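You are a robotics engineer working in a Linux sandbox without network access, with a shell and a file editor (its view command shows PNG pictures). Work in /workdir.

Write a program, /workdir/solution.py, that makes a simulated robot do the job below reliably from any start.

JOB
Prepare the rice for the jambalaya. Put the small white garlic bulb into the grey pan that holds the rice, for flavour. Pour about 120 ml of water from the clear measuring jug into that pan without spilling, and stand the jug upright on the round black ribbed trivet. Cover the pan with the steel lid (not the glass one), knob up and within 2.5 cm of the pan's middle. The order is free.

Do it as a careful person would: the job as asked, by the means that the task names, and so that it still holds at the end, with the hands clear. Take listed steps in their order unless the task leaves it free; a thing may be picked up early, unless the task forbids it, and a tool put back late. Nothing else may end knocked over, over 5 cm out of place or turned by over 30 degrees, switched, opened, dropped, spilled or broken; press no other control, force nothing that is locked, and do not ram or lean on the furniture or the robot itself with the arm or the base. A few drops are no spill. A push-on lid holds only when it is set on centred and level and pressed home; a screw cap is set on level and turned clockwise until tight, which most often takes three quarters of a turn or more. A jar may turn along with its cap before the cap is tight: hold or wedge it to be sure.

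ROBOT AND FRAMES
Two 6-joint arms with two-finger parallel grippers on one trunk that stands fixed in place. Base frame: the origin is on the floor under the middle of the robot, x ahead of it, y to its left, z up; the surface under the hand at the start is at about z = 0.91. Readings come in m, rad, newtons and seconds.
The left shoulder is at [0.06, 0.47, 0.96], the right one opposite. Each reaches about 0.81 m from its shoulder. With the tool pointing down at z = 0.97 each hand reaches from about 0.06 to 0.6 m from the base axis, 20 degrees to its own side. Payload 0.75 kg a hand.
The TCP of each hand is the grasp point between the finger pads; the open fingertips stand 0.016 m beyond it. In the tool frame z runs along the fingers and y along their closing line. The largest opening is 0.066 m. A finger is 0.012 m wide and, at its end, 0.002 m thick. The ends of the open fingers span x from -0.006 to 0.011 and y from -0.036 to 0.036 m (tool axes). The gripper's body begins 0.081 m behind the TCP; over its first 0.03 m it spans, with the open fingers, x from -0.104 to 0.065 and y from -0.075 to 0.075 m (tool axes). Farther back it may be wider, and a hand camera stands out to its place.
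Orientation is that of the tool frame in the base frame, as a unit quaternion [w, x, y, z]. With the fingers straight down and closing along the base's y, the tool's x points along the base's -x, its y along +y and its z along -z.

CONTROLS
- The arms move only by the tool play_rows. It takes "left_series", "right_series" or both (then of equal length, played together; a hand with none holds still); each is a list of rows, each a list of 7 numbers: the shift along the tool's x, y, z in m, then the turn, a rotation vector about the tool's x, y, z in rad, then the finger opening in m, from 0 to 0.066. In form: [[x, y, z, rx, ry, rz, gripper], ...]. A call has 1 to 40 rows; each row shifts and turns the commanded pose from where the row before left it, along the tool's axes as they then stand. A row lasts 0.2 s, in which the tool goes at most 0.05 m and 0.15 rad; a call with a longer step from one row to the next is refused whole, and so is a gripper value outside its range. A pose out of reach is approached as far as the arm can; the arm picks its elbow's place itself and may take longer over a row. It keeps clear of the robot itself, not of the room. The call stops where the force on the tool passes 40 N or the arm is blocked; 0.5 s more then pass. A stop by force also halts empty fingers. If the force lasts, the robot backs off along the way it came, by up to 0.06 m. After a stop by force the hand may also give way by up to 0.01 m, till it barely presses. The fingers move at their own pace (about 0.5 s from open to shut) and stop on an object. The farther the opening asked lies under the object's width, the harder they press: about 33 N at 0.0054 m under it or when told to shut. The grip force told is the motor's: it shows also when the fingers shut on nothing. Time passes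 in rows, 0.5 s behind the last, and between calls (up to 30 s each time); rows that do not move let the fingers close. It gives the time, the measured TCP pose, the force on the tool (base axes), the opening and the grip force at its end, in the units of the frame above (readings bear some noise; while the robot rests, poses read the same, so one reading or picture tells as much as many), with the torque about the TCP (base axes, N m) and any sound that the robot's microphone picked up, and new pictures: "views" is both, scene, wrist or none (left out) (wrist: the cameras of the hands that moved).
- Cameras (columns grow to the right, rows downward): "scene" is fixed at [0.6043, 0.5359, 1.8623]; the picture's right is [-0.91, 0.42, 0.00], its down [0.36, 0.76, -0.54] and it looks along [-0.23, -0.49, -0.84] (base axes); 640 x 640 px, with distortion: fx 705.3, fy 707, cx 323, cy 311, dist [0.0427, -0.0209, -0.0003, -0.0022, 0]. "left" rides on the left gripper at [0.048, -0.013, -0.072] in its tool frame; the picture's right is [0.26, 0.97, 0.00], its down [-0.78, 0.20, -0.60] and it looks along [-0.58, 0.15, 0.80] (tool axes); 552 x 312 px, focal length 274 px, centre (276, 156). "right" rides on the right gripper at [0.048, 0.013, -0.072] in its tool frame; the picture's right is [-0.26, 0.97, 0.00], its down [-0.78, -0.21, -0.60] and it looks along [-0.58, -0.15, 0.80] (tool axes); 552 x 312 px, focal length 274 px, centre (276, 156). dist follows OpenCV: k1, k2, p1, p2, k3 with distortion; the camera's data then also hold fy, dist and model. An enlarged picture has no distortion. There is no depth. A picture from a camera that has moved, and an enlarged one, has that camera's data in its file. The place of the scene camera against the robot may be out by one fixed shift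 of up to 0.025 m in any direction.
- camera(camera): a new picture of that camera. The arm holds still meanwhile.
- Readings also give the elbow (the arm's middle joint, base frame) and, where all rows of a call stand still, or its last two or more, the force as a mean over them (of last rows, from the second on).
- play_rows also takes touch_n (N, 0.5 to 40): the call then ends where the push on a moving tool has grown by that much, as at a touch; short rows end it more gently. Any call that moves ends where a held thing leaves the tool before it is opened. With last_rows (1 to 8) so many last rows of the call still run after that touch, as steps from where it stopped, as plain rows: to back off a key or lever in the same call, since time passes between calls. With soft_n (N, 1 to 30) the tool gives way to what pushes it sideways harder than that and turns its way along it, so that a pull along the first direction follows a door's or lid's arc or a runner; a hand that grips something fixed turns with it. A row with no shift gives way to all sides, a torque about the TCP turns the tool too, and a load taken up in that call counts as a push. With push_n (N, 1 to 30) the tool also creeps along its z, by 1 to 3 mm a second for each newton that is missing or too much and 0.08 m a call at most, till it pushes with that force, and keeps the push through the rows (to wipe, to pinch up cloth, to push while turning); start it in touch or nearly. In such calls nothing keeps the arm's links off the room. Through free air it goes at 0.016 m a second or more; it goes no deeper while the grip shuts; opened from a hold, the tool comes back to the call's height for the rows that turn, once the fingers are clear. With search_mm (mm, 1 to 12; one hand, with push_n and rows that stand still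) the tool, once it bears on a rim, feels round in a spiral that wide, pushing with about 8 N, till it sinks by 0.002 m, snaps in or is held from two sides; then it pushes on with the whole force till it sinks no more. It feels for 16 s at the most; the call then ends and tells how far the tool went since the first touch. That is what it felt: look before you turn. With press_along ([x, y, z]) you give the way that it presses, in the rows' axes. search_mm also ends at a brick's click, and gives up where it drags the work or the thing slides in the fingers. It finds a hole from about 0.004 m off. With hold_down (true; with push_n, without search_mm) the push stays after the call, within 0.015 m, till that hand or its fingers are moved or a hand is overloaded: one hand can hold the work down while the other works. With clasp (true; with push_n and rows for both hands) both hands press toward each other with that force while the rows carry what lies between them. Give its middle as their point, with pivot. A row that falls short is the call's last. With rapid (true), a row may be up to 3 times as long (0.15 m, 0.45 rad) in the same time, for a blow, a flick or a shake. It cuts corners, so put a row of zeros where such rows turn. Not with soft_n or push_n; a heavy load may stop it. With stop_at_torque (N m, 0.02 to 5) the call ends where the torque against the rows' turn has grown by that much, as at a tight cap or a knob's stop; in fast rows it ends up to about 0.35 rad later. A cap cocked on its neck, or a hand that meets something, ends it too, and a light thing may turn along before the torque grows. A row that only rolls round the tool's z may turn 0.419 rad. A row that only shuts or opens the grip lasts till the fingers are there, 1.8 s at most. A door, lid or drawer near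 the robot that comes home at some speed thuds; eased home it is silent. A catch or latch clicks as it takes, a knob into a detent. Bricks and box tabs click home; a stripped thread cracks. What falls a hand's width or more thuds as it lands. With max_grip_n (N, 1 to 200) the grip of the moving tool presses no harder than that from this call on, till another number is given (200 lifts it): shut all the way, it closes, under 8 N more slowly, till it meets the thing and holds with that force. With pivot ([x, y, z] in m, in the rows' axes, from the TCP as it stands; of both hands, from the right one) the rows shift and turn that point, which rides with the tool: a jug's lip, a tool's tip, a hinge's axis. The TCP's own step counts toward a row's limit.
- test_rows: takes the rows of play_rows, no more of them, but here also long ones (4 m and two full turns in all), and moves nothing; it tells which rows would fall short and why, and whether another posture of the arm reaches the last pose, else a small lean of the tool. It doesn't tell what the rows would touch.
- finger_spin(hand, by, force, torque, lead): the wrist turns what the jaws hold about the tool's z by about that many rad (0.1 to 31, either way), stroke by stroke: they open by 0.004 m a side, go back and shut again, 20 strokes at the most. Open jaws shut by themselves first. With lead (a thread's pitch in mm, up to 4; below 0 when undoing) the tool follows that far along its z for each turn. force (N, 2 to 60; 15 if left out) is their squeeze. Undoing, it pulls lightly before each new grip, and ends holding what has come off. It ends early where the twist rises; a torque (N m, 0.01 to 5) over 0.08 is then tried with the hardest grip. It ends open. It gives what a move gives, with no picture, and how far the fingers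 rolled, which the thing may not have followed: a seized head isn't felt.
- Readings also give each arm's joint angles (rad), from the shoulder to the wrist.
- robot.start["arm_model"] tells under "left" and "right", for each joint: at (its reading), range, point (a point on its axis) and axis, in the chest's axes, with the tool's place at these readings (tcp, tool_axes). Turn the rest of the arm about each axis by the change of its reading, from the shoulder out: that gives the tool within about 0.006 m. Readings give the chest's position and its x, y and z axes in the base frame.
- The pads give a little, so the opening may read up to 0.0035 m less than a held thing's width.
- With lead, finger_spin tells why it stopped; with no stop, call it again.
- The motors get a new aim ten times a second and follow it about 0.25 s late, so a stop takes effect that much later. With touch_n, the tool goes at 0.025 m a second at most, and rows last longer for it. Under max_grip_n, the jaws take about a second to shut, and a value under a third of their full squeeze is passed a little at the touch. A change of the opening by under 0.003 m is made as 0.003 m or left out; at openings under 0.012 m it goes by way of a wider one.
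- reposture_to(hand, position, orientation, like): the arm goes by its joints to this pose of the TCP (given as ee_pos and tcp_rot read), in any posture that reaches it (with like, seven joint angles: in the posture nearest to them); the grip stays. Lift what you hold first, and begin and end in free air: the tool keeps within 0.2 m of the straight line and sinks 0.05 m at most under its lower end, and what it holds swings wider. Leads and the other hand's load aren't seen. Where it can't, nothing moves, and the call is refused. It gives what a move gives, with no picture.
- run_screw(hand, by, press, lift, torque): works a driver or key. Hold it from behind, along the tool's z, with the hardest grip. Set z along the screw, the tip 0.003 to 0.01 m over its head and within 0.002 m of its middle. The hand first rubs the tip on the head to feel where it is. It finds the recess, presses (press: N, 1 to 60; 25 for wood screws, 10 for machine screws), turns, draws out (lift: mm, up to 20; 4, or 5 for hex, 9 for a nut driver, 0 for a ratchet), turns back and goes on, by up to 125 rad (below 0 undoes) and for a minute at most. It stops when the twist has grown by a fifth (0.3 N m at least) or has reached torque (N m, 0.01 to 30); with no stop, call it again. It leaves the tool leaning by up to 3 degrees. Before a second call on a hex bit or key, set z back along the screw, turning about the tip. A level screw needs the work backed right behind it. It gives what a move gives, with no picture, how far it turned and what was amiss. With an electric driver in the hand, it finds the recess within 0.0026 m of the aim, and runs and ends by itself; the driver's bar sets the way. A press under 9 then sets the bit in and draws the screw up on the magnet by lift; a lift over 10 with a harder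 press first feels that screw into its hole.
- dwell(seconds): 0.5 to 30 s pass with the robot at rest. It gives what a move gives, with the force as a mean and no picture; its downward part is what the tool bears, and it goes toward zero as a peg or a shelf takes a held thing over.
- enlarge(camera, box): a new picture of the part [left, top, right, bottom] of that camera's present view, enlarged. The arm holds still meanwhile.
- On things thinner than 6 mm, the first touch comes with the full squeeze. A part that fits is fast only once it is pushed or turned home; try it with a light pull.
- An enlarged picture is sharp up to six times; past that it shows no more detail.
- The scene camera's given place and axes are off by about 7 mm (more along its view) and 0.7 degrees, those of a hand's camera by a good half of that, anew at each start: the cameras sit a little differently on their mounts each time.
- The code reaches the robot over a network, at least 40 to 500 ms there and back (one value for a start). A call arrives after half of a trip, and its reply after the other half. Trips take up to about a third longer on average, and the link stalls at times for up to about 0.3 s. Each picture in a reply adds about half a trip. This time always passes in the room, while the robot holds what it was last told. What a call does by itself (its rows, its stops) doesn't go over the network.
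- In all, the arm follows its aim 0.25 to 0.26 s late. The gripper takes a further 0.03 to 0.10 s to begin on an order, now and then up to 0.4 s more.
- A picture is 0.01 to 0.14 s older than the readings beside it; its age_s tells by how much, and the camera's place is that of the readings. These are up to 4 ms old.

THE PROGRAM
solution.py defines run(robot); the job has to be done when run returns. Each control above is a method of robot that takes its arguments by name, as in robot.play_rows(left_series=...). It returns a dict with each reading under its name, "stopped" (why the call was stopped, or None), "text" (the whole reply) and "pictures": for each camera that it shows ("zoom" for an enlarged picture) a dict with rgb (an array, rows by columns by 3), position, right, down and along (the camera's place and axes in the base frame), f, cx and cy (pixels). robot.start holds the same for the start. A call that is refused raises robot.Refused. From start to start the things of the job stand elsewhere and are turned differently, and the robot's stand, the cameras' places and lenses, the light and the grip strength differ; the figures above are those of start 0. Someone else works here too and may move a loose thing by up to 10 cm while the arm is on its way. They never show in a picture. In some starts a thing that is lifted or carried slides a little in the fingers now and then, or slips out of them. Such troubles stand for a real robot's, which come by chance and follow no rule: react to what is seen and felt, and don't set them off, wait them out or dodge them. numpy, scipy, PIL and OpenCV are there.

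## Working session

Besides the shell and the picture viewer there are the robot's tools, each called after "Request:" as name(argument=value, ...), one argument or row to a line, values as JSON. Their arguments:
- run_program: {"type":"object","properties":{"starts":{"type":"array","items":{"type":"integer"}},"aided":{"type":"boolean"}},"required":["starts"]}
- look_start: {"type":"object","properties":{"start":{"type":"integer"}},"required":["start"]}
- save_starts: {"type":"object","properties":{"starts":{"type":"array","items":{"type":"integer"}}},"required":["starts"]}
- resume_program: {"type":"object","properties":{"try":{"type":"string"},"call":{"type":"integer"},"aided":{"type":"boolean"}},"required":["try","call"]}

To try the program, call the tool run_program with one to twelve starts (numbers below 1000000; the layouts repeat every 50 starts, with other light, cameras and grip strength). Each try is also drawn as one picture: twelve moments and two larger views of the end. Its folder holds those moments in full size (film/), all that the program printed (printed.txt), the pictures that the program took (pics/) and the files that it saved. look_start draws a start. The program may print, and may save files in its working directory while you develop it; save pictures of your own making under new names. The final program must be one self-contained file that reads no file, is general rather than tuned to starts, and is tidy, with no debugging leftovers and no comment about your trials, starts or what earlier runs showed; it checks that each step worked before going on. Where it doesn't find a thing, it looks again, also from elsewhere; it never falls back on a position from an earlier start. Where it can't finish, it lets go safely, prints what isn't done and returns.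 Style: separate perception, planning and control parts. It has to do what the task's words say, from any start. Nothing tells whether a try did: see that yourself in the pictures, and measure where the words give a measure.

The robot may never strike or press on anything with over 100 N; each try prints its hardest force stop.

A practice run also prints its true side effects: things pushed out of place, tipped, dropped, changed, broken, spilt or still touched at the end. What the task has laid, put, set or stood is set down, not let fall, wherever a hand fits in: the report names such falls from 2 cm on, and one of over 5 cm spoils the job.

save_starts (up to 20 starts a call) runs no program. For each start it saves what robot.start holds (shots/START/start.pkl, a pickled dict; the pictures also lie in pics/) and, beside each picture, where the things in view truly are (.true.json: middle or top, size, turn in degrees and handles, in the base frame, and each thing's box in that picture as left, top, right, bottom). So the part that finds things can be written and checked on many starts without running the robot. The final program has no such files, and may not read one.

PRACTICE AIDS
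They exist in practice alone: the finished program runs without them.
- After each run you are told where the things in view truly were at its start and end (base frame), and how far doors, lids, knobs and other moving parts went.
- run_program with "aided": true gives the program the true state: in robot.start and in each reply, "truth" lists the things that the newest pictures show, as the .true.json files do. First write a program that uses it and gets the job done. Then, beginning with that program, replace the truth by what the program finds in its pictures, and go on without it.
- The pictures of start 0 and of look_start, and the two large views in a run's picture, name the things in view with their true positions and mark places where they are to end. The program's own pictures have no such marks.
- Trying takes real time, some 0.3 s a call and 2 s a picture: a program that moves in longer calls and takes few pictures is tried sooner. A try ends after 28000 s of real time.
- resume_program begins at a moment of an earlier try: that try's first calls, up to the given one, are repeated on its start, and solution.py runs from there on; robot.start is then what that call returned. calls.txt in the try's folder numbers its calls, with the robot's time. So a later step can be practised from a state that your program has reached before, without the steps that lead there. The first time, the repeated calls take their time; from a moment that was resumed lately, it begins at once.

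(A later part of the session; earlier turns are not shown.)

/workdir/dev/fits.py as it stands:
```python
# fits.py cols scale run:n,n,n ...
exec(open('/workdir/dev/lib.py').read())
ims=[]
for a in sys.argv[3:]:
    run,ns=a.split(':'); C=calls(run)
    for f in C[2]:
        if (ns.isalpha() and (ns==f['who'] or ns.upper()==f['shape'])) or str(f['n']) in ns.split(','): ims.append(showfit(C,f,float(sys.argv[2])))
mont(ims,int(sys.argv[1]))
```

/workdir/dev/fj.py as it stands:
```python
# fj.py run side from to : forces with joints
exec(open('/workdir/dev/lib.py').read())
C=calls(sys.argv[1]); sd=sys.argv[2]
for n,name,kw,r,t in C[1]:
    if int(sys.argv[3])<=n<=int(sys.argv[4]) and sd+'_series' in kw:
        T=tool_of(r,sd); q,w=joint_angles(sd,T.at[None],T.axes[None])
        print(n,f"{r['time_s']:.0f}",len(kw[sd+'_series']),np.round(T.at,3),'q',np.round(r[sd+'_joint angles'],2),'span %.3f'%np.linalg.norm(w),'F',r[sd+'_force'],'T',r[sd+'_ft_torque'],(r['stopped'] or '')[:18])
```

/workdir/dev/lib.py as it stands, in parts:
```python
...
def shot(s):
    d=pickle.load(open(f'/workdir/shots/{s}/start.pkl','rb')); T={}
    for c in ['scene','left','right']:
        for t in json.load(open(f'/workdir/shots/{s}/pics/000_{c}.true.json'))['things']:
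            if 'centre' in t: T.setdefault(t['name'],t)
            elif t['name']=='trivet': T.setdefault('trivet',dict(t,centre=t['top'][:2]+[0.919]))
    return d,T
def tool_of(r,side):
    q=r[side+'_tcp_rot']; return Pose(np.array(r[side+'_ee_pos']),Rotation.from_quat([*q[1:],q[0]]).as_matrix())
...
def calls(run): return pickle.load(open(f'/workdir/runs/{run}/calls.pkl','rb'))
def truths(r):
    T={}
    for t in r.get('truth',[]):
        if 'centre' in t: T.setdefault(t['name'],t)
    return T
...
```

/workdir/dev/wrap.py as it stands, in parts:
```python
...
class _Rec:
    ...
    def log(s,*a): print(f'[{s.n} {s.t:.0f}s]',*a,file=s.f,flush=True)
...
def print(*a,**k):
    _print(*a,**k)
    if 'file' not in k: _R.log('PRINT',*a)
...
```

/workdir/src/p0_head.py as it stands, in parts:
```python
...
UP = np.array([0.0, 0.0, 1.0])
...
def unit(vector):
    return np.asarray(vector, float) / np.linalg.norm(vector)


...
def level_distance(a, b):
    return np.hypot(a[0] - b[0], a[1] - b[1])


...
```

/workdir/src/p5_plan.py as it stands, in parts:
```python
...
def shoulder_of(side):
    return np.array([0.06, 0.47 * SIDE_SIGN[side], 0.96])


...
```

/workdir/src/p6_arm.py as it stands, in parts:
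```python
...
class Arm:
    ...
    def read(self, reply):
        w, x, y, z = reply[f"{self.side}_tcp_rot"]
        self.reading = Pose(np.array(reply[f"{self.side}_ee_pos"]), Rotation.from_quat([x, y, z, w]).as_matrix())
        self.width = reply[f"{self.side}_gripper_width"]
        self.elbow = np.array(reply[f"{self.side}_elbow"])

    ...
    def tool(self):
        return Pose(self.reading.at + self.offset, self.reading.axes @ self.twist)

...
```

```bash
cd /workdir; sed -n '/plan the garlic/,/plan the jug/p' runs/021_start122/log.txt | cut -c1-210; for s in 103 129 132 133; do echo == $s; grep -B1 -E "stopped in" runs/021_start$s/log.txt | cut -c1-150; done
```

```text
[21 40s] plan the garlic 0.10 [0.3784 0.2254 0.9354] heading -40 lean 10
[23 45s] settle left left [1, -1, 0] 0.5deg q2 [-17, 7] offset [30, 0, -4] twist [-0.4  1.3  0.5]
[24 45s] home_in garlic sup 0.77/0.63/0.79 shift [1, 2, 3] turn [-0.  0.  0.] tilt 0.0 
[25 47s] settle left left [-1, 1, -2] 0.3deg q2 [-17, 7] offset [29, -2, -7] twist [-0.4  1.3  0.5]
[26 47s] home_in garlic sup 0.85/0.69/1.00 shift [0, 0, -2] turn [-0.1 -0.   0. ] tilt 0.1 
[26 47s] settle left left [-1, 1, -3] 0.3deg q2 [-17, 7] offset [29, -2, -5] twist [-0.5  1.4  0.5]
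[27 50s] settle left left [0, 0, 0] 0.4deg q2 [-17, 6] offset [29, -2, -5] twist [-0.5  1.4  0.5]
[28 52s] settle left left [0, -1, 0] 0.3deg q2 [-17, 9] offset [29, -2, -5] twist [-0.5  1.4  0.5]
[29 52s] home_in garlic sup 0.91/0.68/0.92 shift [0, 0, -2] turn [-0.1 -0.1  0. ] tilt 0.1 
[29 52s] settle left left [-1, -1, -2] 0.3deg q2 [-17, 9] offset [29, -2, -3] twist [-0.5  1.5  0.6]
[30 54s] grip garlic rim=False width 0.053 truth [0.353, 0.229, 0.936]
[32 56s] confirm pan sup 0.95/0.83/1.00 shift [0, 0, 0] turn [-0.  0. -0.] tilt 0.0 true [24, -1, 0] t0
[32 56s] plan the pan 7.26 [ 0.5305 -0.0382  0.9766] heading -49 lean 33
[33 64s] settle left left [-3, -3, -8] 0.9deg q2 [-22, 9] offset [27, 4, -2] twist [-0.4  1.3  0.5]
[34 64s] register None
[34 64s] plan the pan 7.08 [ 0.5305 -0.0382  0.9766] heading -49 lean 33
[39 87s] settle left left [1, -1, -6] 0.1deg q2 [-43, -4] offset [27, 4, -2] twist [-0.4  1.3  0.5]
[40 87s] drift pan sup 0.94/0.81/0.82 shift [0, -1, 0] turn [-0. -0. -0.] tilt 0.0 true [25, 0, 0] t0
[41 90s] settle left left [-1, -1, 2] 0.2deg q2 [-43, -5] offset [27, 4, -2] twist [-0.4  1.3  0.5]
[42 90s] drift pan sup 0.94/0.81/0.83 shift [0, -1, 0] turn [-0.1 -0.2 -0. ] tilt 0.2 true [25, -1, 0] t0
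[46 118s] play_rows ['stopped in row 29 (left hand): the force on the tool passed its limit at 40 N (the readings are from after the stop); the commanded pose is now the measured one']
[48 120s] play_rows ['stopped in row 4 (left hand): the force on the tool passed its limit at 40 N (the readings are from after the stop); the commanded pose is now the measured one']
[50 126s] play_rows ['stopped in row 17 (left hand): the force on the tool passed its limit at 40 N (the readings are from after the stop); the commanded pose is now the measured one']
[52 129s] play_rows ['stopped in row 10 (left hand): the force on the tool passed its limit at 40 N (the readings are from after the stop); the commanded pose is now the measured one']
[53 130s] lower raised Setback('the left arm did not get through: stopped in row 10 (left hand): the force on the tool passed its limit at 40 N (the readings are from after the stop); the commanded pose is now 
[54 132s] play_rows ['stopped in row 2 (left hand): the force on the tool passed its limit at 40 N (the readings are from after the stop); the commanded pose is now the measured one']
[56 134s] play_rows ['stopped in row 4 (left hand): the force on the tool passed its limit at 40 N (the readings are from after the stop); the commanded pose is now the measured one']
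[58 139s] play_rows ['stopped in row 17 (left hand): the force on the tool passed its limit at 40 N (the readings are from after the stop); the commanded pose is now the measured one']
[60 141s] play_rows ['stopped in row 4 (left hand): the force on the tool passed its limit at 40 N (the readings are from after the stop); the commanded pose is now the measured one']
[61 142s] PRINT Trying again, because the left arm did not get through: stopped in row 4 (left hand): the force on the tool passed its limit at 40 N (the readings are from after the stop); the commanded pose is
[62 142s] confirm pan sup 0.95/0.82/0.82 shift [-4, 1, 0] turn [ 0. -0.  0.] tilt 0.0 true [24, -1, 0] t0
[62 142s] plan the pan 6.97 [ 0.5264 -0.0374  0.9766] heading -49 lean 32
[65 164s] settle left left [1, 2, -9] 1.7deg q2 [-33, 15] offset [27, 4, -2] twist [-0.4  1.3  0.5]
[66 164s] register None
[66 164s] plan the pan 6.98 [ 0.5264 -0.0374  0.9766] heading -49 lean 32
[70 183s] settle left left [0, 0, 1] 0.4deg q2 [-27, 7] offset [27, 4, -2] twist [-0.4  1.3  0.5]
[71 183s] drift pan sup 0.95/0.81/0.80 shift [0, -1, 0] turn [ 0. -0.  0.] tilt 0.0 true [25, -1, 0] t0
[72 186s] settle left left [1, -1, 3] 0.7deg q2 [-27, 7] offset [27, 4, -2] twist [-0.4  1.3  0.5]
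[73 186s] drift pan sup 0.93/0.80/0.82 shift [0, -1, 0] turn [-0.1 -0.1  0. ] tilt 0.1 true [25, -1, 0] t0
[85 257s] lower left [-6, 5, -23] truth [0.509, -0.047, 0.997]
[86 257s] drift pan sup 0.92/0.80/0.72 shift [-4, -1, 0] turn [ 0. -0. -0.] tilt 0.0 true [24, 0, 0] t0
[88 260s] release width 0.0659 tool [ 0.5336 -0.0488  0.999 ]
[89 263s] play_rows ['stopped in row 16 (left hand): the force on the tool passed its limit at 40 N (the readings are from after the stop); the commanded pose is now the measured one']
[94 285s] register sup 0.77/0.57 tcp [3, 8, 4] turn [ 0.2  0.6 -0.2]
[95 285s] garlic shows True
[98 296s] confirm pan sup 0.95/0.83/1.00 shift [-4, -1, 0] turn [-0. -0. -0.] tilt 0.0 true [24, 0, 0] t0
[99 296s] confirm jug sup 0.83/0.74/1.00 shift [1, 2, -5] turn [-0.1 -0.1  0. ] tilt 0.2 true [26, 2, -5] t0 y-0
[99 296s] water 341.2 keeps at 58.64
[101 302s] register sup 0.79/0.65 tcp [-8, -5, 2] turn [ 1.   2.5 -3.3]
[101 302s] plan the jug 0.96 [ 0.3042 -0.2933  1.0067] heading 82 lean 69
== 103
[43 70s] drift pan sup 0.89/0.72/0.80 shift [0, 0, -1] turn [-0.1 -0.1 -0. ] tilt 0.1 true [-5, -9, -1] t0
[45 86s] play_rows ['stopped in row 29 (left hand): the force on the tool passed its limit at 40 N (the readings are from after the stop); the command
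[47 92s] play_rows ['stopped in row 20 (left hand): the force on the tool passed its limit at 40 N (the readings are from after the stop); the command
[49 95s] play_rows ['stopped in row 9 (left hand): the force on the tool passed its limit at 40 N (the readings are from after the stop); the commande
[52 104s] play_rows ['stopped in row 7 (left hand): the force on the tool passed its limit at 40 N (the readings are from after the stop); the command
== 129
[44 96s] drift pan sup 0.87/0.76/0.64 shift [1, -2, 0] turn [-0.  -0.1 -0. ] tilt 0.1 true [-8, -25, 0] t0
[48 129s] play_rows ['stopped in row 32 (left hand): the held thing left the tool; the commanded pose is now the measured one']
[48 129s] lower raised Setback('the garlic slipped out of the fingers')
[49 133s] play_rows ['stopped in row 16 (left hand): the force on the tool passed its limit at 40 N (the readings are from after the stop); the comman
[51 138s] play_rows ['stopped in row 15 (left hand): the force on the tool passed its limit at 40 N (the readings are from after the stop); the comman
[54 150s] play_rows ['stopped in row 4 (left hand): the force on the tool passed its limit at 40 N (the readings are from after the stop); the command
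== 132
[40 74s] drift pan sup 0.93/0.81/0.88 shift [2, -2, 3] turn [ 0.3 -0.1  0. ] tilt 0.3 true [13, -7, 3] t0
[45 111s] play_rows ['stopped in row 39 (left hand): the force on the tool passed its limit at 40 N (the readings are from after the stop); the comman
[47 113s] play_rows ['stopped in row 2 (left hand): the force on the tool passed its limit at 40 N (the readings are from after the stop); the command
== 133
[40 79s] drift pan sup 0.95/0.83/0.80 shift [0, 0, 0] turn [ 0. -0.  0.] tilt 0.0 true [-20, 5, 0] t0
[45 115s] play_rows ['stopped in row 31 (left hand): the force on the tool passed its limit at 40 N (the readings are from after the stop); the comman
[46 116s] play_rows ['stopped in row 2 (left hand): the force on the tool passed its limit at 40 N (the readings are from after the stop); the command
[47 124s] play_rows ['stopped in row 33 (left hand): the force on the tool passed its limit at 40 N (the readings are from after the stop); the comman
[49 126s] play_rows ['stopped in row 6 (left hand): the force on the tool passed its limit at 40 N (the readings are from after the stop); the command
[53 140s] play_rows ['stopped in row 6 (left hand): the force on the tool passed its limit at 40 N (the readings are from after the stop); the command
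```

```bash
cd /workdir && python3 dev/fj.py 021_start122 left 33 92 | cut -c1-170; python3 dev/fj.py 021_start133 left 36 56 | cut -c1-170;  python3 dev/fits.py 2 1.2 021_start122:34,66
```

```text
33 64 22 [0.424 0.027 1.038] q [ 0.89  0.24  0.    1.57 -0.06  0.46  0.09] span 0.468 F [11.3, -10.3, 6.8] T [0.26, 0.14, 0.1] 
35 76 40 [ 0.496 -0.038  1.084] q [0.86 0.63 0.   0.78 0.   0.89 0.  ] span 0.580 F [-0.3, -1.2, 6.0] T [0.38, 0.22, 0.05] 
36 80 14 [ 0.503 -0.043  1.073] q [ 0.86  0.68  0.    0.71  0.02  0.92 -0.01] span 0.586 F [-21.2, 22.5, -10.4] T [0.31, 0.3, 0.01] 
37 82 8 [ 0.506 -0.046  1.086] q [ 0.86  0.69  0.    0.68  0.02  0.91 -0.  ] span 0.588 F [21.7, -25.0, 10.6] T [0.33, 0.2, 0.04] 
38 85 14 [ 0.503 -0.043  1.082] q [0.85 0.67 0.   0.71 0.02 0.91 0.  ] span 0.586 F [-11.8, 14.1, -7.9] T [-0.31, -0.21, -0.03] 
39 87 6 [ 0.503 -0.041  1.094] q [0.85 0.66 0.   0.7  0.01 0.92 0.  ] span 0.587 F [-2.5, 4.3, -10.8] T [-0.33, -0.14, 0.01] 
41 90 8 [ 0.504 -0.042  1.053] q [0.85 0.71 0.   0.7  0.   0.96 0.  ] span 0.587 F [-12.9, 15.8, -5.3] T [-0.22, -0.28, 0.05] 
43 99 40 [ 0.504 -0.042  1.028] q [0.86 0.79 0.   0.6  0.01 1.06 0.  ] span 0.593 F [0.1, 0.0, -6.3] T [-0.27, -0.16, 0.01] 
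44 107 40 [ 0.503 -0.042  1.007] q [0.86 0.87 0.   0.5  0.01 1.16 0.  ] span 0.599 F [8.2, -9.5, -4.0] T [-0.24, -0.25, -0.01] 
45 112 18 [ 0.503 -0.043  0.995] q [0.86 0.9  0.   0.47 0.01 1.18 0.  ] span 0.600 F [-18.1, 21.6, -5.5] T [0.32, 0.22, -0.01] 
46 118 40 [ 0.503 -0.043  0.997] q [0.86 0.88 0.   0.51 0.01 1.15 0.01] span 0.598 F [4.6, -5.1, 1.9] T [0.22, 0.1, 0.03] stopped in row 29 
47 119 2 [ 0.503 -0.044  0.996] q [0.86 0.88 0.   0.51 0.01 1.14 0.01] span 0.599 F [-3.3, 3.9, -9.1] T [-0.2, -0.28, -0.01] 
48 120 40 [ 0.503 -0.044  0.994] q [0.86 0.88 0.   0.52 0.02 1.13 0.01] span 0.598 F [12.6, -14.7, 7.0] T [0.29, 0.16, 0.07] stopped in row 4 (
49 121 2 [ 0.504 -0.046  0.995] q [0.86 0.88 0.   0.52 0.02 1.12 0.01] span 0.598 F [24.9, -29.3, 5.6] T [0.23, 0.27, -0.03] 
50 126 40 [ 0.503 -0.043  0.989] q [0.85 0.88 0.   0.53 0.02 1.13 0.  ] span 0.598 F [-12.1, 13.8, -6.1] T [-0.18, -0.25, 0.02] stopped in row 17 
51 127 2 [ 0.502 -0.044  0.991] q [0.85 0.88 0.   0.52 0.03 1.13 0.  ] span 0.598 F [-4.9, 5.6, -10.7] T [-0.18, -0.28, 0.0] 
52 129 31 [ 0.501 -0.043  1.007] q [0.86 0.84 0.   0.56 0.02 1.11 0.01] span 0.596 F [-5.5, 6.2, -3.3] T [-0.14, -0.23, 0.02] stopped in row 10 
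53 130 2 [ 0.501 -0.044  1.011] q [0.86 0.84 0.   0.55 0.02 1.11 0.01] span 0.596 F [20.0, -23.0, 3.1] T [0.32, 0.1, 0.02] 
54 132 36 [ 0.5   -0.044  1.018] q [0.86 0.82 0.   0.56 0.02 1.11 0.01] span 0.596 F [-21.5, 24.7, -9.6] T [-0.19, -0.28, 0.03] stopped in row 2 (
55 132 2 [ 0.5   -0.045  1.025] q [0.86 0.82 0.   0.54 0.02 1.11 0.01] span 0.597 F [-4.4, 4.9, -4.9] T [0.16, 0.0, 0.0] 
56 134 40 [ 0.5   -0.044  1.036] q [0.86 0.8  0.   0.55 0.02 1.1  0.01] span 0.596 F [-14.2, 17.7, -7.8] T [-0.33, -0.18, -0.03] stopped in row 4 (
57 135 2 [ 0.501 -0.047  1.036] q [0.86 0.81 0.   0.55 0.03 1.09 0.01] span 0.596 F [16.5, -20.0, 2.9] T [0.34, 0.21, -0.02] 
58 139 40 [ 0.498 -0.045  1.066] q [0.86 0.76 0.   0.56 0.03 1.08 0.01] span 0.596 F [-12.9, 13.7, -6.9] T [-0.15, -0.25, -0.01] stopped in row 17 
59 140 2 [ 0.499 -0.046  1.067] q [0.86 0.76 0.   0.56 0.03 1.06 0.01] span 0.596 F [0.8, -2.1, -6.2] T [-0.12, -0.19, 0.0] 
60 141 31 [ 0.497 -0.044  1.08 ] q [0.86 0.74 0.   0.56 0.03 1.06 0.01] span 0.595 F [-11.0, 13.6, -7.4] T [-0.24, -0.14, -0.05] stopped in row 4 (
61 142 2 [ 0.498 -0.046  1.084] q [0.86 0.74 0.   0.56 0.03 1.05 0.01] span 0.596 F [14.5, -14.5, 5.1] T [0.31, 0.19, -0.01] 
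63 154 40 [ 0.489 -0.035  1.098] q [0.86 0.61 0.   0.76 0.03 0.94 0.02] span 0.582 F [7.5, -8.5, 8.1] T [0.25, 0.32, -0.02] 
64 162 40 [0.418 0.023 1.041] q [ 0.9   0.23  0.    1.58 -0.04  0.44  0.07] span 0.466 F [13.6, -15.7, 2.2] T [0.3, 0.27, 0.01] 
65 164 6 [0.416 0.023 1.038] q [ 0.9   0.23  0.    1.6  -0.04  0.43  0.07] span 0.464 F [6.8, -8.8, 8.8] T [0.35, 0.09, 0.04] 
67 176 40 [ 0.493 -0.038  1.084] q [0.86 0.6  0.   0.83 0.02 0.85 0.  ] span 0.576 F [9.5, -11.0, 4.7] T [0.26, 0.11, 0.05] 
68 179 12 [ 0.499 -0.043  1.08 ] q [ 0.86  0.65  0.    0.75  0.02  0.89 -0.  ] span 0.583 F [-21.0, 22.1, -9.8] T [0.14, 0.03, 0.06] 
69 181 7 [ 0.499 -0.039  1.095] q [0.86 0.64 0.   0.74 0.01 0.9  0.01] span 0.583 F [-4.0, 5.3, -11.4] T [-0.28, -0.19, 0.03] 
70 183 6 [ 0.5   -0.041  1.087] q [0.86 0.65 0.   0.75 0.01 0.89 0.  ] span 0.583 F [-9.4, 10.7, -4.3] T [-0.17, -0.22, 0.04] 
72 186 12 [ 0.498 -0.04   1.052] q [0.86 0.7  0.   0.73 0.01 0.96 0.  ] span 0.585 F [-14.9, 17.4, -7.1] T [-0.29, -0.19, -0.01] 
74 195 40 [ 0.498 -0.04   1.038] q [0.86 0.76 0.   0.63 0.01 1.06 0.  ] span 0.592 F [-4.3, 5.9, -10.3] T [-0.16, -0.26, 0.04] 
75 204 40 [ 0.499 -0.041  1.017] q [0.86 0.84 0.   0.52 0.01 1.16 0.01] span 0.598 F [-7.2, 8.5, -1.5] T [-0.13, -0.03, -0.02] 
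76 212 40 [ 0.501 -0.043  1.012] q [0.86 0.92 0.   0.37 0.01 1.25 0.01] span 0.603 F [17.9, -19.9, 3.4] T [0.01, 0.08, -0.03] 
77 215 11 [ 0.501 -0.043  1.019] q [0.86 0.93 0.   0.33 0.01 1.27 0.01] span 0.605 F [5.5, -6.7, 3.0] T [0.22, 0.18, -0.02] 
78 224 40 [ 0.502 -0.044  1.015] q [0.86 1.   0.   0.21 0.01 1.33 0.01] span 0.606 F [-2.9, 1.8, 2.1] T [0.22, 0.21, -0.01] 
79 233 40 [ 0.503 -0.045  0.999] q [0.86 0.94 0.   0.38 0.01 1.23 0.  ] span 0.603 F [-6.3, 8.7, -8.5] T [-0.29, -0.12, -0.02] 
80 241 40 [ 0.502 -0.044  0.993] q [0.86 0.89 0.   0.49 0.01 1.16 0.  ] span 0.599 F [-9.8, 12.5, -10.2] T [-0.19, -0.16, 0.03] 
81 244 11 [ 0.501 -0.044  0.986] q [0.86 0.88 0.   0.54 0.01 1.13 0.  ] span 0.597 F [-18.2, 19.9, -0.3] T [0.06, 0.06, 0.05] 
82 248 16 [ 0.502 -0.044  0.986] q [0.86 0.87 0.   0.56 0.01 1.11 0.01] span 0.596 F [4.4, -4.7, 15.9] T [0.83, 0.94, -0.05] 
83 252 18 [ 0.502 -0.044  0.986] q [0.86 0.85 0.   0.6  0.01 1.08 0.  ] span 0.594 F [0.9, 0.3, 17.6] T [1.01, 1.18, -0.14] 
84 256 15 [ 0.503 -0.045  0.986] q [0.86 0.84 0.   0.62 0.   1.04 0.01] span 0.592 F [14.1, -17.0, 29.2] T [1.53, 1.68, -0.11] 
85 257 3 [ 0.505 -0.047  1.002] q [0.86 0.84 0.   0.58 0.   1.06 0.01] span 0.595 F [-4.0, 5.5, 0.8] T [0.29, 0.25, -0.02] 
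87 258 1 [ 0.505 -0.047  1.001] q [0.86 0.84 0.   0.58 0.   1.06 0.01] span 0.594 F [-21.7, 24.7, -9.9] T [-0.26, -0.19, -0.02] 
88 260 2 [ 0.505 -0.047  1.002] q [0.86 0.84 0.   0.58 0.   1.06 0.01] span 0.594 F [-21.0, 24.0, -8.2] T [-0.27, -0.16, 0.0] 
89 263 40 [ 0.506 -0.049  1.03 ] q [0.86 0.81 0.   0.58 0.01 1.03 0.  ] span 0.595 F [-19.5, 23.9, -9.6] T [-0.3, -0.17, -0.01] stopped in row 16 
90 264 2 [ 0.506 -0.05   1.027] q [0.86 0.81 0.   0.59 0.01 1.02 0.  ] span 0.594 F [10.3, -13.3, 2.9] T [0.11, 0.0, 0.04] 
91 273 40 [ 0.5   -0.04   1.066] q [0.86 0.7  0.   0.68 0.02 0.99 0.  ] span 0.588 F [14.5, -18.0, 2.6] T [-0.21, -0.28, 0.07] 
92 279 26 [ 0.497 -0.036  1.108] q [ 0.85  0.62  0.    0.72  0.02  0.92 -0.  ] span 0.585 F [10.1, -11.0, 1.1] T [0.21, 0.36, -0.04] 
36 73 7 [ 0.408 -0.027  1.084] q [ 1.04  0.57  0.    0.76 -0.27  1.27  0.56] span 0.582 F [5.6, -9.3, 7.4] T [0.33, 0.09, 0.11] 
38 76 11 [ 0.409 -0.025  1.038] q [ 1.02  0.65  0.    0.74 -0.2   1.33  0.52] span 0.583 F [-16.4, 24.5, -10.1] T [-0.19, -0.27, -0.02] 
39 79 7 [ 0.41  -0.026  1.048] q [ 1.02  0.64  0.    0.74 -0.21  1.32  0.54] span 0.584 F [10.6, -16.0, 0.5] T [0.24, 0.28, 0.02] 
41 88 40 [ 0.408 -0.022  1.017] q [ 1.    0.72  0.    0.66 -0.15  1.43  0.51] span 0.589 F [-3.9, 5.1, -7.5] T [-0.29, -0.04, -0.04] 
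42 96 40 [ 0.409 -0.024  0.989] q [ 0.99  0.81  0.    0.57 -0.11  1.5   0.49] span 0.595 F [-6.9, 10.2, 0.3] T [0.32, 0.12, 0.07] 
43 105 40 [ 0.41  -0.024  0.97 ] q [ 0.98  0.88  0.    0.48 -0.08  1.56  0.48] span 0.600 F [5.9, -9.1, -4.5] T [-0.24, -0.19, -0.01] 
44 108 11 [ 0.411 -0.026  0.961] q [ 0.98  0.92  0.    0.44 -0.08  1.58  0.48] span 0.601 F [6.7, -9.2, 6.4] T [0.33, 0.12, 0.03] 
45 115 40 [ 0.411 -0.024  0.964] q [ 0.98  0.88  0.    0.51 -0.07  1.54  0.49] span 0.598 F [-7.9, 11.9, -4.3] T [-0.25, -0.21, -0.01] stopped in row 31 
46 116 2 [ 0.412 -0.026  0.965] q [ 0.98  0.88  0.    0.51 -0.07  1.54  0.49] span 0.599 F [-6.4, 9.8, -4.2] T [-0.17, -0.2, 0.0] stopped in row 2 (
47 124 40 [ 0.411 -0.025  0.971] q [ 0.98  0.87  0.    0.52 -0.07  1.53  0.49] span 0.598 F [-8.8, 10.3, -3.0] T [0.31, 0.13, 0.03] stopped in row 33 
48 125 2 [ 0.412 -0.028  0.971] q [ 0.98  0.87  0.    0.52 -0.07  1.52  0.49] span 0.598 F [-3.6, 4.2, -10.1] T [-0.18, -0.26, -0.03] 
49 126 40 [ 0.413 -0.028  0.987] q [ 0.98  0.84  0.    0.52 -0.06  1.51  0.49] span 0.598 F [-15.5, 24.1, -11.0] T [-0.26, -0.17, -0.03] stopped in row 6 (
50 128 2 [ 0.413 -0.029  0.988] q [ 0.98  0.84  0.    0.52 -0.06  1.51  0.49] span 0.598 F [11.7, -18.8, 1.9] T [0.26, 0.07, 0.06] 
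51 137 40 [ 0.41  -0.027  0.944] q [ 0.98  0.88  0.    0.57 -0.07  1.48  0.49] span 0.595 F [14.7, -21.4, 6.6] T [0.44, 0.1, 0.04] 
52 139 6 [ 0.41  -0.028  0.942] q [ 0.98  0.88  0.    0.59 -0.07  1.47  0.49] span 0.594 F [-3.3, 4.4, 5.6] T [0.18, 0.0, 0.04] 
53 140 13 [ 0.411 -0.028  0.943] q [ 0.98  0.87  0.    0.6  -0.07  1.45  0.49] span 0.593 F [-15.9, 24.4, -7.7] T [-0.2, -0.15, 0.01] stopped in row 6 (
54 142 2 [ 0.411 -0.029  0.943] q [ 0.98  0.87  0.    0.61 -0.07  1.45  0.49] span 0.593 F [8.4, -12.6, -3.1] T [0.04, -0.1, 0.0] 
55 144 9 [ 0.411 -0.029  0.942] q [ 0.98  0.86  0.    0.62 -0.07  1.43  0.49] span 0.592 F [2.3, -3.4, 3.9] T [-0.43, -0.14, -0.05] 
56 145 2 [ 0.412 -0.03   0.941] q [ 0.98  0.86  0.    0.64 -0.07  1.42  0.49] span 0.591 F [16.0, -25.7, 5.7] T [0.2, 0.13, 0.02] 
```

View /workdir/pics/a.png

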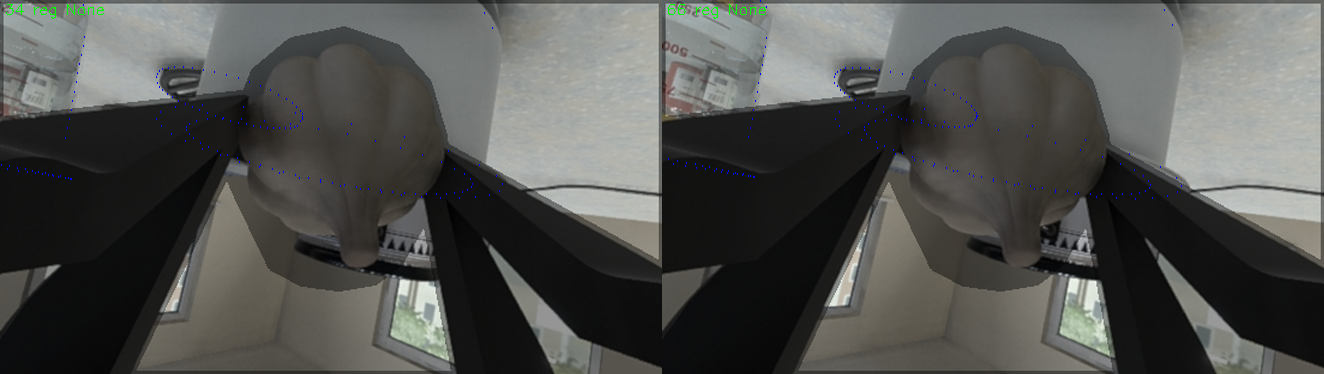

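```bash
cd /workdir && cat > dev/gfall.py <<'E'
exec(open('/workdir/dev/lib.py').read())
import re,os
for d in sorted(glob.glob('/workdir/runs/0*_start*')):
    run=os.path.basename(d)
    if not any(run.startswith(a) for a in sys.argv[1:]): continue
    L=open(d+'/log.txt').read()
    pl=re.findall(r'\[(\d+) \d+s\] plan the pan ([\d.]+) \[\s*(\S+)\s+(\S+)\s+(\S+?)\s*\] heading (\S+) lean (\d+)',L)
    if not pl: continue
    st,cs,_=calls(run)
    n0=int(pl[-1][0]); rel=[int(a) for a in re.findall(r'\[(\d+) \d+s\] release',L) if int(a)>n0]
    nx=[int(a) for a in re.findall(r'\[(\d+) \d+s\] garlic shows',L) if int(a)>n0]
    if not rel or not nx or rel[0]>nx[0]: print(run,'no release'); continue
    r=[c for c in cs if c[0]==rel[0]-2][0][3]; r2=[c for c in cs if c[0]==nx[0]][0][3]
    T=truths(r);T2=truths(r2); P0=truths(st).get('rice pan'); tool=tool_of(r,'left')
    P=np.array((T.get('rice pan') or T2['rice pan'])['centre']); h=unit((P-shoulder_of('left'))*[1,1,0]); s=np.cross(UP,h)
    g=np.array(T['garlic bulb']['centre']) if 'garlic bulb' in T else np.full(3,np.nan); z2=T2.get('garlic bulb',{}).get('centre',[0,0,np.nan])[2]
    P0=np.array(truths([c for c in cs if c[0]==n0][0][3]).get('rice pan',{'centre':P})['centre'])
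    off=re.findall(r'\[(\d+) \d+s\] drift pan .* true \[(-?\d+), (-?\d+)',L); off=np.array([int(off[0][1]),int(off[0][2]),0])/1000
    plan=np.array(pl[-1][2:5],float)-off
    reg=re.findall(r'\[%d \d+s\] register (.*)'%n0,L)
    print(f"{run:13s} d {level_distance(P,shoulder_of('left')):.3f} roll {'180' if tool.axes[:,0]@h>0 else '  0'} lean {pl[-1][6]:>2} planz {plan[2]:.3f} readz {tool.at[2]:.3f} gz {g[2]:.3f} rest {z2:.3f} fall {1000*(g[2]-z2):3.0f} plan(out,side) {1000*(plan-P0)@h:3.0f} {1000*(plan-P0)@s:3.0f} g {1000*(g-P)@h:3.0f} {1000*(g-P)@s:3.0f} panmove {1000*(P-P0)@h:3.0f} {1000*(P-P0)@s:3.0f} stops {L.count('play_rows [')} reg {reg[0][:32] if reg else ''}")
E
python3 dev/gfall.py 018 019 020 021 | sort -k3 -n; sed -n '/^def finger_corners/,/^def finger_outline/p;/^def hand_blocks/,/^$/p' src/p2_shapes.py; grep -n "PAN_" src/p2_shapes.py | head
```

```text
def finger_corners(opening, side, depth):
    """The four corners of a finger's section at this tool z."""
    back = 0.016 - depth
    inner, outer = side * (opening / 2 + 0.0004 + 0.1 * back), side * (opening / 2 + 0.0024 + 0.42 * back)
    near, far = 0.008 + 0.21 * back, -0.0016 - 0.35 * back
    return np.array([[near, outer, depth], [near, inner, depth], [far, inner, depth], [far, outer, depth]])


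def finger_outline(opening):
def hand_blocks(opening):
    """The convex parts of a hand in the tool frame, fingers last, each as the four corners of two opposite faces."""
    def bar(section, half_width):
        return np.array([[[x, y, z] for x, z in section] for y in (-half_width, half_width)])

9:PAN_HEIGHT, PAN_MOUTH, PAN_FLANGE, PAN_FLOOR = 0.104, 0.0828, 0.0965, 0.007
46:    curves = [("dark inside", circle(PAN_MOUTH, PAN_HEIGHT)), ("step", circle(PAN_FLANGE, PAN_HEIGHT, 128))]Traceback (most recent call last):
  File "/workdir/dev/gfall.py", line 14, in <module>
    T=truths(r);T2=truths(r2); P0=truths(st).get('rice pan'); tool=tool_of(r,'left')
                                                                   ~~~~~~~^^^^^^^^^^
  File "<string>", line 13, in tool_of
KeyError: 'left_tcp_rot'
```

```bash
cd /workdir && sed -i "s/r=\[c for c in cs if c\[0\]==rel\[0\]-2\]\[0\]\[3\];/r=[c for c in cs if c[0]<=rel[0]-2 and 'left_tcp_rot' in c[3]][-1][3];/" dev/gfall.py && python3 dev/gfall.py 018 019 020 021 | sort -k3 -n; sed -n '/^def hand_blocks/,$p' src/p2_shapes.py
```

```text
021_start129 no release
020_start114  d 0.539 roll   0 lean  0 planz 0.942 readz 0.943 gz 0.942 rest 0.942 fall   0 plan(out,side)  10   5 g  11   7 panmove   0   0 stops 0 reg None
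020_start109  d 0.545 roll   0 lean  0 planz 0.942 readz 0.950 gz 0.942 rest 0.942 fall   0 plan(out,side)   3   1 g   4   3 panmove   0   0 stops 0 reg None
019_start8    d 0.551 roll   0 lean  0 planz 0.942 readz 0.950 gz 0.950 rest 0.943 fall   7 plan(out,side)  11  -0 g  13  -1 panmove   0   0 stops 1 reg sup 0.76/0.37 tcp [3, -1, -8] tu
021_start128  d 0.552 roll   0 lean  0 planz 0.942 readz 0.944 gz 0.941 rest 0.942 fall  -1 plan(out,side)   3  -1 g   3   3 panmove   0   0 stops 0 reg None
021_start103  d 0.555 roll   0 lean  0 planz 0.942 readz 0.955 gz 0.946 rest 0.943 fall   3 plan(out,side)  10   5 g  13   4 panmove   0   0 stops 4 reg sup 0.88/0.28 tcp [0, -2, -2] tu
021_start132  d 0.560 roll   0 lean  0 planz 0.942 readz 0.945 gz 0.942 rest 0.942 fall   0 plan(out,side)   2  -0 g   8   5 panmove   0   0 stops 2 reg None
018_start21   d 0.561 roll   0 lean  0 planz 0.942 readz 0.941 gz 0.941 rest 0.942 fall  -1 plan(out,side)   3   0 g   5  -1 panmove   0   0 stops 0 reg None
020_start106  d 0.573 roll   0 lean  0 planz 0.942 readz 0.945 gz 0.940 rest 0.942 fall  -2 plan(out,side)  -5  -2 g  -6  -3 panmove   0   0 stops 0 reg None
020_start115  d 0.585 roll   0 lean  6 planz 0.942 readz 0.946 gz 0.946 rest 0.942 fall   4 plan(out,side)   2   1 g  15   8 panmove  -1   1 stops 0 reg None
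021_start123  d 0.593 roll   0 lean  8 planz 0.942 readz 0.939 gz 0.941 rest 0.942 fall  -1 plan(out,side)   3   1 g   9   6 panmove   0   0 stops 1 reg None
021_start125  d 0.594 roll   0 lean  6 planz 0.942 readz 0.946 gz 0.941 rest 0.942 fall  -1 plan(out,side)   2   2 g  -0   3 panmove   0   0 stops 0 reg None
020_start104  d 0.597 roll   0 lean 12 planz 0.943 readz 0.951 gz 0.945 rest 0.942 fall   3 plan(out,side)  11   0 g  18   6 panmove   0   0 stops 0 reg None
019_start5    d 0.598 roll   0 lean  9 planz 0.943 readz 0.936 gz 0.946 rest 0.941 fall   5 plan(out,side)   1   1 g   7   5 panmove  -1   1 stops 0 reg None
018_start30   d 0.600 roll   0 lean 14 planz 0.943 readz 0.944 gz 0.949 rest 0.941 fall   8 plan(out,side)  10   0 g  24  -1 panmove   0   0 stops 0 reg None
021_start133  d 0.602 roll   0 lean 14 planz 0.943 readz 0.941 gz 0.941 rest 0.942 fall  -1 plan(out,side)  10   4 g  19   4 panmove  -1   1 stops 5 reg None
021_start124  d 0.607 roll   0 lean 14 planz 0.943 readz 0.946 gz 0.944 rest 0.942 fall   2 plan(out,side)  10   5 g  21   7 panmove   0   0 stops 0 reg None
019_start1    d 0.609 roll   0 lean 18 planz 0.943 readz 0.964 gz 0.950 rest 0.942 fall   8 plan(out,side)  18  -0 g  32  -7 panmove   0   0 stops 4 reg None
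019_start18   d 0.615 roll   0 lean 23 planz 0.943 readz 0.953 gz 0.950 rest 0.942 fall   8 plan(out,side)  27  -1 g  39   1 panmove   0   0 stops 0 reg None
020_start102  d 0.619 roll 180 lean 14 planz 0.941 readz 0.955 gz 0.953 rest 0.943 fall  10 plan(out,side) -10  -3 g  -3 -10 panmove  -3  -3 stops 1 reg sup 0.62/0.26 tcp [4, 2, 3] turn
020_start119  d 0.622 roll   0 lean 23 planz 0.943 readz 0.948 gz 0.941 rest 0.942 fall  -1 plan(out,side)  26  -0 g  42   4 panmove  -1   2 stops 0 reg None
021_start120  d 0.639 roll 180 lean 21 planz 0.947 readz 0.960 gz 0.957 rest 0.943 fall  14 plan(out,side)  -2   1 g   6   5 panmove  -2   1 stops 0 reg sup 0.86/0.38 tcp [0, -2, 0] tur
019_start48   d 0.644 roll 180 lean 24 planz 0.950 readz 0.958 gz 0.950 rest 0.943 fall   7 plan(out,side)  -3   1 g   4   0 panmove   1  -3 stops 0 reg sup 0.68/0.28 tcp [-1, -2, -2] t
018_start10   d 0.651 roll 180 lean 24 planz 0.950 readz 0.959 gz 0.952 rest 0.943 fall   9 plan(out,side)  -3   1 g   4   4 panmove  -3   1 stops 0 reg sup 0.80/0.37 tcp [-1, -5, -2] t
020_start116  d 0.661 roll 180 lean 27 planz 0.953 readz 0.968 gz 0.959 rest 0.936 fall  23 plan(out,side)   5  -1 g   0  -4 panmove   2  -1 stops 0 reg sup 0.68/0.36 tcp [2, 0, -2] tur
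018_start0    d 0.670 roll 180 lean 36 planz 0.964 readz 0.962 gz 0.964 rest 0.943 fall  21 plan(out,side)   5  -2 g  10   3 panmove  -0   1 stops 0 reg sup 0.71/0.49 tcp [0, 1, 6] turn
019_start0    d 0.670 roll 180 lean 38 planz 0.964 readz 0.964 gz 0.967 rest 0.943 fall  24 plan(out,side)   5  -2 g   8   1 panmove   0   0 stops 2 reg sup 0.79/0.48 tcp [-2, 2, 6] tur
021_start134  d 0.673 roll 180 lean 33 planz 0.961 readz 0.973 gz 0.965 rest 0.943 fall  22 plan(out,side)   4   1 g   5  -1 panmove   1   1 stops 0 reg sup 0.79/0.57 tcp [9, 3, -3] tur
021_start131  d 0.678 roll 180 lean 36 planz 0.964 readz 0.975 gz 0.959 rest 0.934 fall  25 plan(out,side)   6  -3 g   3   7 panmove  -1   1 stops 0 reg sup 0.61/0.56 tcp [1, -3, 3] tur
018_start26   d 0.680 roll 180 lean 39 planz 0.967 readz 0.970 gz 0.966 rest 0.943 fall  23 plan(out,side)   5  -2 g  11   0 panmove  -4   1 stops 10 reg sup 0.65/0.53 tcp [3, 1, 3] turn
020_start113  d 0.680 roll 180 lean 39 planz 0.967 readz 0.972 gz 0.971 rest 0.942 fall  29 plan(out,side)   5  -1 g  10   3 panmove  -2   1 stops 0 reg sup 0.76/0.45 tcp [-4, -4, 3] tu
021_start122  d 0.684 roll   0 lean 32 planz 0.977 readz 1.002 gz 0.997 rest 0.942 fall  55 plan(out,side) -14   0 g   1   2 panmove  -2  -4 stops 9 reg None
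018_start11   d 0.685 roll 180 lean 39 planz 0.967 readz 0.975 gz 0.962 rest 0.943 fall  19 plan(out,side)   6   2 g  11   2 panmove  -1  -3 stops 0 reg sup 0.82/0.46 tcp [7, 6, -2] tur
019_start26   d 0.685 roll 180 lean 39 planz 0.967 readz 0.972 gz 0.969 rest 0.943 fall  26 plan(out,side)   5  -2 g   6  -2 panmove   1   3 stops 0 reg sup 0.70/0.51 tcp [-1, -2, 5] tu
020_start117  d 0.688 roll 180 lean 38 planz 0.964 readz 0.976 gz 0.967 rest 0.942 fall  25 plan(out,side)   5  -2 g  10  -8 panmove  -7  -2 stops 0 reg sup 0.57/0.42 tcp [1, -4, -1] tu
019_start27   d 0.701 roll 180 lean 50 planz 0.982 readz 0.982 gz 0.980 rest 0.937 fall  43 plan(out,side)  14  -2 g  23  -1 panmove  -6  -2 stops 0 reg sup 0.77/0.47 tcp [6, 1, 3] turn
020_start112  d 0.702 roll 180 lean 42 planz 0.970 readz 0.977 gz 0.971 rest 0.942 fall  29 plan(out,side)  14  -2 g  16 -11 panmove  -1   1 stops 0 reg sup 0.66/0.48 tcp [0, -2, 0] tur
018_start27   d 0.704 roll 180 lean 48 planz 0.979 readz 0.976 gz 0.974 rest 0.936 fall  38 plan(out,side)  14  -2 g  18  -4 panmove  -2  -1 stops 20 reg sup 0.80/0.50 tcp [5, 1, 5] turn
def hand_blocks(opening):
    """The convex parts of a hand in the tool frame, fingers last, each as the four corners of two opposite faces."""
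    def bar(section, half_width):
        return np.array([[[x, y, z] for x, z in section] for y in (-half_width, half_width)])

    def box(low, high, front, back, half_width):
        return bar([(low, front), (high, front), (high, back), (low, back)], half_width)

    blocks = [box(-0.022, 0.022, -0.081, -0.113, 0.075), box(0.03, 0.065, -0.075, -0.111, 0.03),
              box(-0.033, 0.033, -0.113, -0.23, 0.033), box(-0.072, -0.033, -0.115, -0.145, 0.015),
              bar([(-0.062, -0.112), (-0.102, -0.094), (-0.113, -0.118), (-0.072, -0.137)], 0.022)]
    for side in (1, -1):
        tip, knuckle = finger_corners(opening, side, 0.016), finger_corners(opening, side, -0.035)
        root = knuckle + [[0, 0, -0.046], [0, 0, -0.046], [-0.004, 0, -0.046], [-0.004, 0, -0.046]]
        blocks += [np.array([tip, knuckle]), np.array([knuckle, root])]
    return blocks
```

```bash
cd /workdir && python3 - <<'E'
exec(open('dev/lib.py').read())
import os
o=[]
for s in range(50):
    d,T=shot(s); P=T['rice pan']['centre']; o.append((level_distance(P,shoulder_of('left')),level_distance(P,shoulder_of('right')),s))
print(' '.join(f'{s}:{a:.2f}/{b:.2f}' for a,b,s in sorted(o)[::-1][:26]))
seen=set()
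for d in sorted(glob.glob('runs/0*_start*')):
    run=os.path.basename(d)
    if not os.path.exists(d+'/calls.pkl') or int(run[:3])<12: continue
    try: st,cs,_=calls(run)
    except Exception: continue
    last=truths(st); s=run.split('start')[1]
    for n,name,kw,r,t in cs:
        T=truths(r)
        for k,v in T.items():
            if k in last and k in('rice pan','garlic bulb','steel lid','trivet','measuring jug'):
                a,b=np.array(last[k]['centre']),np.array(v['centre'])
                if level_distance(a,b)>0.03 and abs(a[2]-b[2])<0.002 and b[2]<0.99 and (s,k) not in seen and not(k=='measuring jug' and n>90): print(run,n,k,a[:2],b[:2],(b-a)[:2]); seen.add((s,k))
            last[k]=v
E
```

```text
27:0.71/0.72 12:0.70/0.66 17:0.70/0.66 22:0.69/0.62 11:0.69/0.65 26:0.68/0.53 44:0.68/0.68 13:0.68/0.62 31:0.68/0.60 34:0.67/0.67 0:0.67/0.64 16:0.66/0.63 49:0.66/0.67 10:0.65/0.66 36:0.64/0.59 48:0.64/0.71 20:0.64/0.62 40:0.64/0.59 29:0.63/0.66 19:0.62/0.61 2:0.62/0.68 47:0.62/0.54 18:0.61/0.70 1:0.61/0.64 24:0.61/0.56 46:0.60/0.57
021_start103 142 steel lid [0.685 0.241] [0.625 0.206] [-0.06  -0.035]
```

```bash
cd /workdir && cat > dev/gz.py <<'E'
exec(open('/workdir/dev/lib.py').read())
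import re
for run in sys.argv[1:]:
    L=open(f'/workdir/runs/{run}/log.txt').read(); n0=int(re.findall(r'\[(\d+) \d+s\] plan the pan',L)[-1]); rel=[int(a) for a in re.findall(r'\[(\d+) \d+s\] release',L) if int(a)>n0][0]
    print(run)
    for n,name,kw,r,t in calls(run)[1]:
        if rel-8<=n<=rel and 'left_series' in kw:
            T=truths(r); print(' ',n,len(kw['left_series']),np.round(r['left_ee_pos'],3),'q',np.round(r['left_joint angles'],2)[[1,3,5]],T.get('garlic bulb',{}).get('centre'),T.get('rice pan',{}).get('centre'),T.get('rice pan',{}).get('tilt'),r['left_force'],r['left_ft_torque'])
E
python3 dev/gz.py 021_start122 019_start27 021_start131 020_start113 | cut -c1-190
```

```text
021_start122
  80 40 [ 0.502 -0.044  0.993] q [0.89 0.49 1.16] [0.506, -0.044, 0.988] [0.507, -0.047, 0.965] 2 [-9.8, 12.5, -10.2] [-0.19, -0.16, 0.03]
  81 11 [ 0.501 -0.044  0.986] q [0.88 0.54 1.13] [0.504, -0.044, 0.98] [0.508, -0.048, 0.962] 0 [-18.2, 19.9, -0.3] [0.06, 0.06, 0.05]
  82 16 [ 0.502 -0.044  0.986] q [0.87 0.56 1.11] [0.506, -0.044, 0.981] [0.505, -0.046, 0.962] 0 [4.4, -4.7, 15.9] [0.83, 0.94, -0.05]
  83 18 [ 0.502 -0.044  0.986] q [0.85 0.6  1.08] [0.506, -0.044, 0.981] [0.505, -0.046, 0.962] 0 [0.9, 0.3, 17.6] [1.01, 1.18, -0.14]
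  84 15 [ 0.503 -0.045  0.986] q [0.84 0.62 1.04] [0.507, -0.045, 0.981] [0.506, -0.047, 0.963] 1 [14.1, -17.0, 29.2] [1.53, 1.68, -0.11]
  85 3 [ 0.505 -0.047  1.002] q [0.84 0.58 1.06] [0.509, -0.047, 0.997] [0.507, -0.048, 0.962] 0 [-4.0, 5.5, 0.8] [0.29, 0.25, -0.02]
  87 1 [ 0.505 -0.047  1.001] q [0.84 0.58 1.06] [0.52, -0.06, 0.943] [0.507, -0.048, 0.962] 0 [-21.7, 24.7, -9.9] [-0.26, -0.19, -0.02]
  88 2 [ 0.505 -0.047  1.002] q [0.84 0.58 1.06] [0.521, -0.061, 0.943] [0.507, -0.048, 0.962] 0 [-21.0, 24.0, -8.2] [-0.27, -0.16, 0.0]
019_start27
  43 8 [ 0.607 -0.002  1.004] q [0.95 0.46 0.9 ] [0.607, -0.003, 1.002] [0.599, 0.013, 0.962] 0 [3.3, -2.2, -6.6] [-0.04, -0.2, 0.05]
  44 40 [ 0.606 -0.003  1.002] q [0.92 0.52 0.86] [0.607, -0.004, 1.0] [0.599, 0.013, 0.962] 0 [-4.1, 2.6, -7.6] [-0.08, -0.18, 0.04]
  45 15 [ 0.604 -0.001  0.98 ] q [0.92 0.6  0.81] [0.606, -0.002, 0.978] [0.598, 0.014, 0.963] 1 [-23.5, 16.9, -2.8] [0.03, -0.11, 0.12]
  46 9 [ 0.606 -0.001  0.978] q [0.91 0.62 0.78] [0.607, -0.003, 0.976] [0.596, 0.015, 0.964] 2 [3.0, -3.5, 5.0] [0.1, 0.09, 0.14]
  47 9 [ 0.608 -0.001  0.978] q [0.9  0.65 0.75] [0.609, -0.002, 0.976] [0.596, 0.016, 0.964] 2 [1.9, -4.2, 10.5] [0.95, 0.51, 0.08]
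  48 2 [ 0.608 -0.     0.982] q [0.9  0.63 0.76] [0.61, -0.001, 0.98] [0.593, 0.015, 0.962] 0 [-19.2, 14.4, -4.5] [-0.28, -0.25, 0.06]
  50 1 [ 0.608 -0.     0.982] q [0.9  0.63 0.76] [0.607, 0.022, 0.937] [0.593, 0.015, 0.962] 0 [7.8, -6.9, 5.0] [0.33, 0.37, -0.06]
  51 2 [0.608 0.    0.982] q [0.9  0.63 0.76] [0.61, 0.024, 0.937] [0.593, 0.015, 0.962] 0 [6.6, -5.9, 4.0] [0.33, 0.27, -0.06]
021_start131
  43 40 [ 0.489 -0.06   1.041] q [0.79 0.6  1.03] [0.49, -0.056, 1.029] [0.49, -0.055, 0.962] 0 [-6.3, 5.8, -7.0] [-0.31, -0.13, 0.1]
  44 40 [ 0.491 -0.061  1.004] q [0.89 0.49 1.13] [0.492, -0.055, 0.992] [0.49, -0.055, 0.962] 0 [-13.4, 14.8, -3.5] [0.07, 0.02, -0.05]
  45 39 [ 0.492 -0.062  0.979] q [0.94 0.45 1.16] [0.493, -0.053, 0.964] [0.49, -0.055, 0.962] 0 [3.7, -5.2, -6.2] [-0.23, -0.25, 0.1]
  46 40 [ 0.49  -0.062  0.972] q [0.93 0.5  1.12] [0.492, -0.054, 0.957] [0.49, -0.055, 0.962] 0 [-2.1, 1.9, 0.5] [0.16, 0.06, 0.0]
  47 30 [ 0.494 -0.061  0.969] q [0.91 0.56 1.07] [0.496, -0.053, 0.954] [0.491, -0.053, 0.964] 1 [16.9, -17.0, 13.7] [0.98, -0.23, 0.12]
  48 2 [ 0.495 -0.061  0.975] q [0.91 0.54 1.08] [0.497, -0.052, 0.959] [0.49, -0.054, 0.962] 0 [-21.2, 22.9, -6.1] [-0.33, -0.16, 0.11]
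  50 1 [ 0.495 -0.062  0.975] q [0.91 0.54 1.08] [0.499, -0.101, 0.934] [0.492, -0.052, 0.962] 0 [-8.7, 8.8, -4.1] [-0.28, -0.17, 0.02]
  51 2 [ 0.495 -0.062  0.975] q [0.91 0.54 1.08] [0.499, -0.099, 0.934] [0.492, -0.052, 0.962] 0 [-7.8, 9.0, -2.8] [-0.24, -0.15, 0.08]
020_start113
  42 40 [ 0.517 -0.043  0.993] q [0.93 0.44 1.14] [0.514, -0.046, 0.992] [0.51, -0.043, 0.962] 0 [-8.9, 8.8, -0.3] [-0.06, 0.03, -0.05]
  43 17 [ 0.518 -0.045  0.986] q [0.95 0.43 1.15] [0.515, -0.048, 0.985] [0.51, -0.043, 0.962] 0 [-2.6, 3.0, -8.2] [-0.24, -0.32, 0.12]
  44 40 [ 0.518 -0.046  0.985] q [0.95 0.44 1.13] [0.515, -0.049, 0.985] [0.51, -0.043, 0.962] 0 [19.7, -18.8, 0.8] [0.11, 0.19, -0.08]
  45 38 [ 0.52  -0.043  0.969] q [0.91 0.57 1.04] [0.516, -0.046, 0.968] [0.51, -0.041, 0.964] 1 [19.7, -18.2, 12.4] [1.0, 0.0, 0.03]
  46 15 [ 0.519 -0.044  0.97 ] q [0.89 0.6  1.02] [0.516, -0.047, 0.969] [0.509, -0.041, 0.962] 0 [3.4, -3.2, 9.7] [0.79, 0.02, -0.08]
  47 2 [ 0.521 -0.043  0.972] q [0.9  0.59 1.02] [0.518, -0.046, 0.971] [0.509, -0.041, 0.962] 0 [-20.8, 20.9, -6.9] [-0.28, -0.14, 0.08]
  49 1 [ 0.521 -0.043  0.973] q [0.9  0.59 1.02] [0.529, -0.06, 0.943] [0.511, -0.037, 0.962] 0 [-12.6, 11.8, -3.9] [-0.14, -0.21, 0.07]
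  50 2 [ 0.521 -0.043  0.973] q [0.9  0.59 1.02] [0.527, -0.059, 0.942] [0.511, -0.037, 0.962] 0 [-11.7, 11.2, -4.5] [-0.15, -0.22, 0.07]
```

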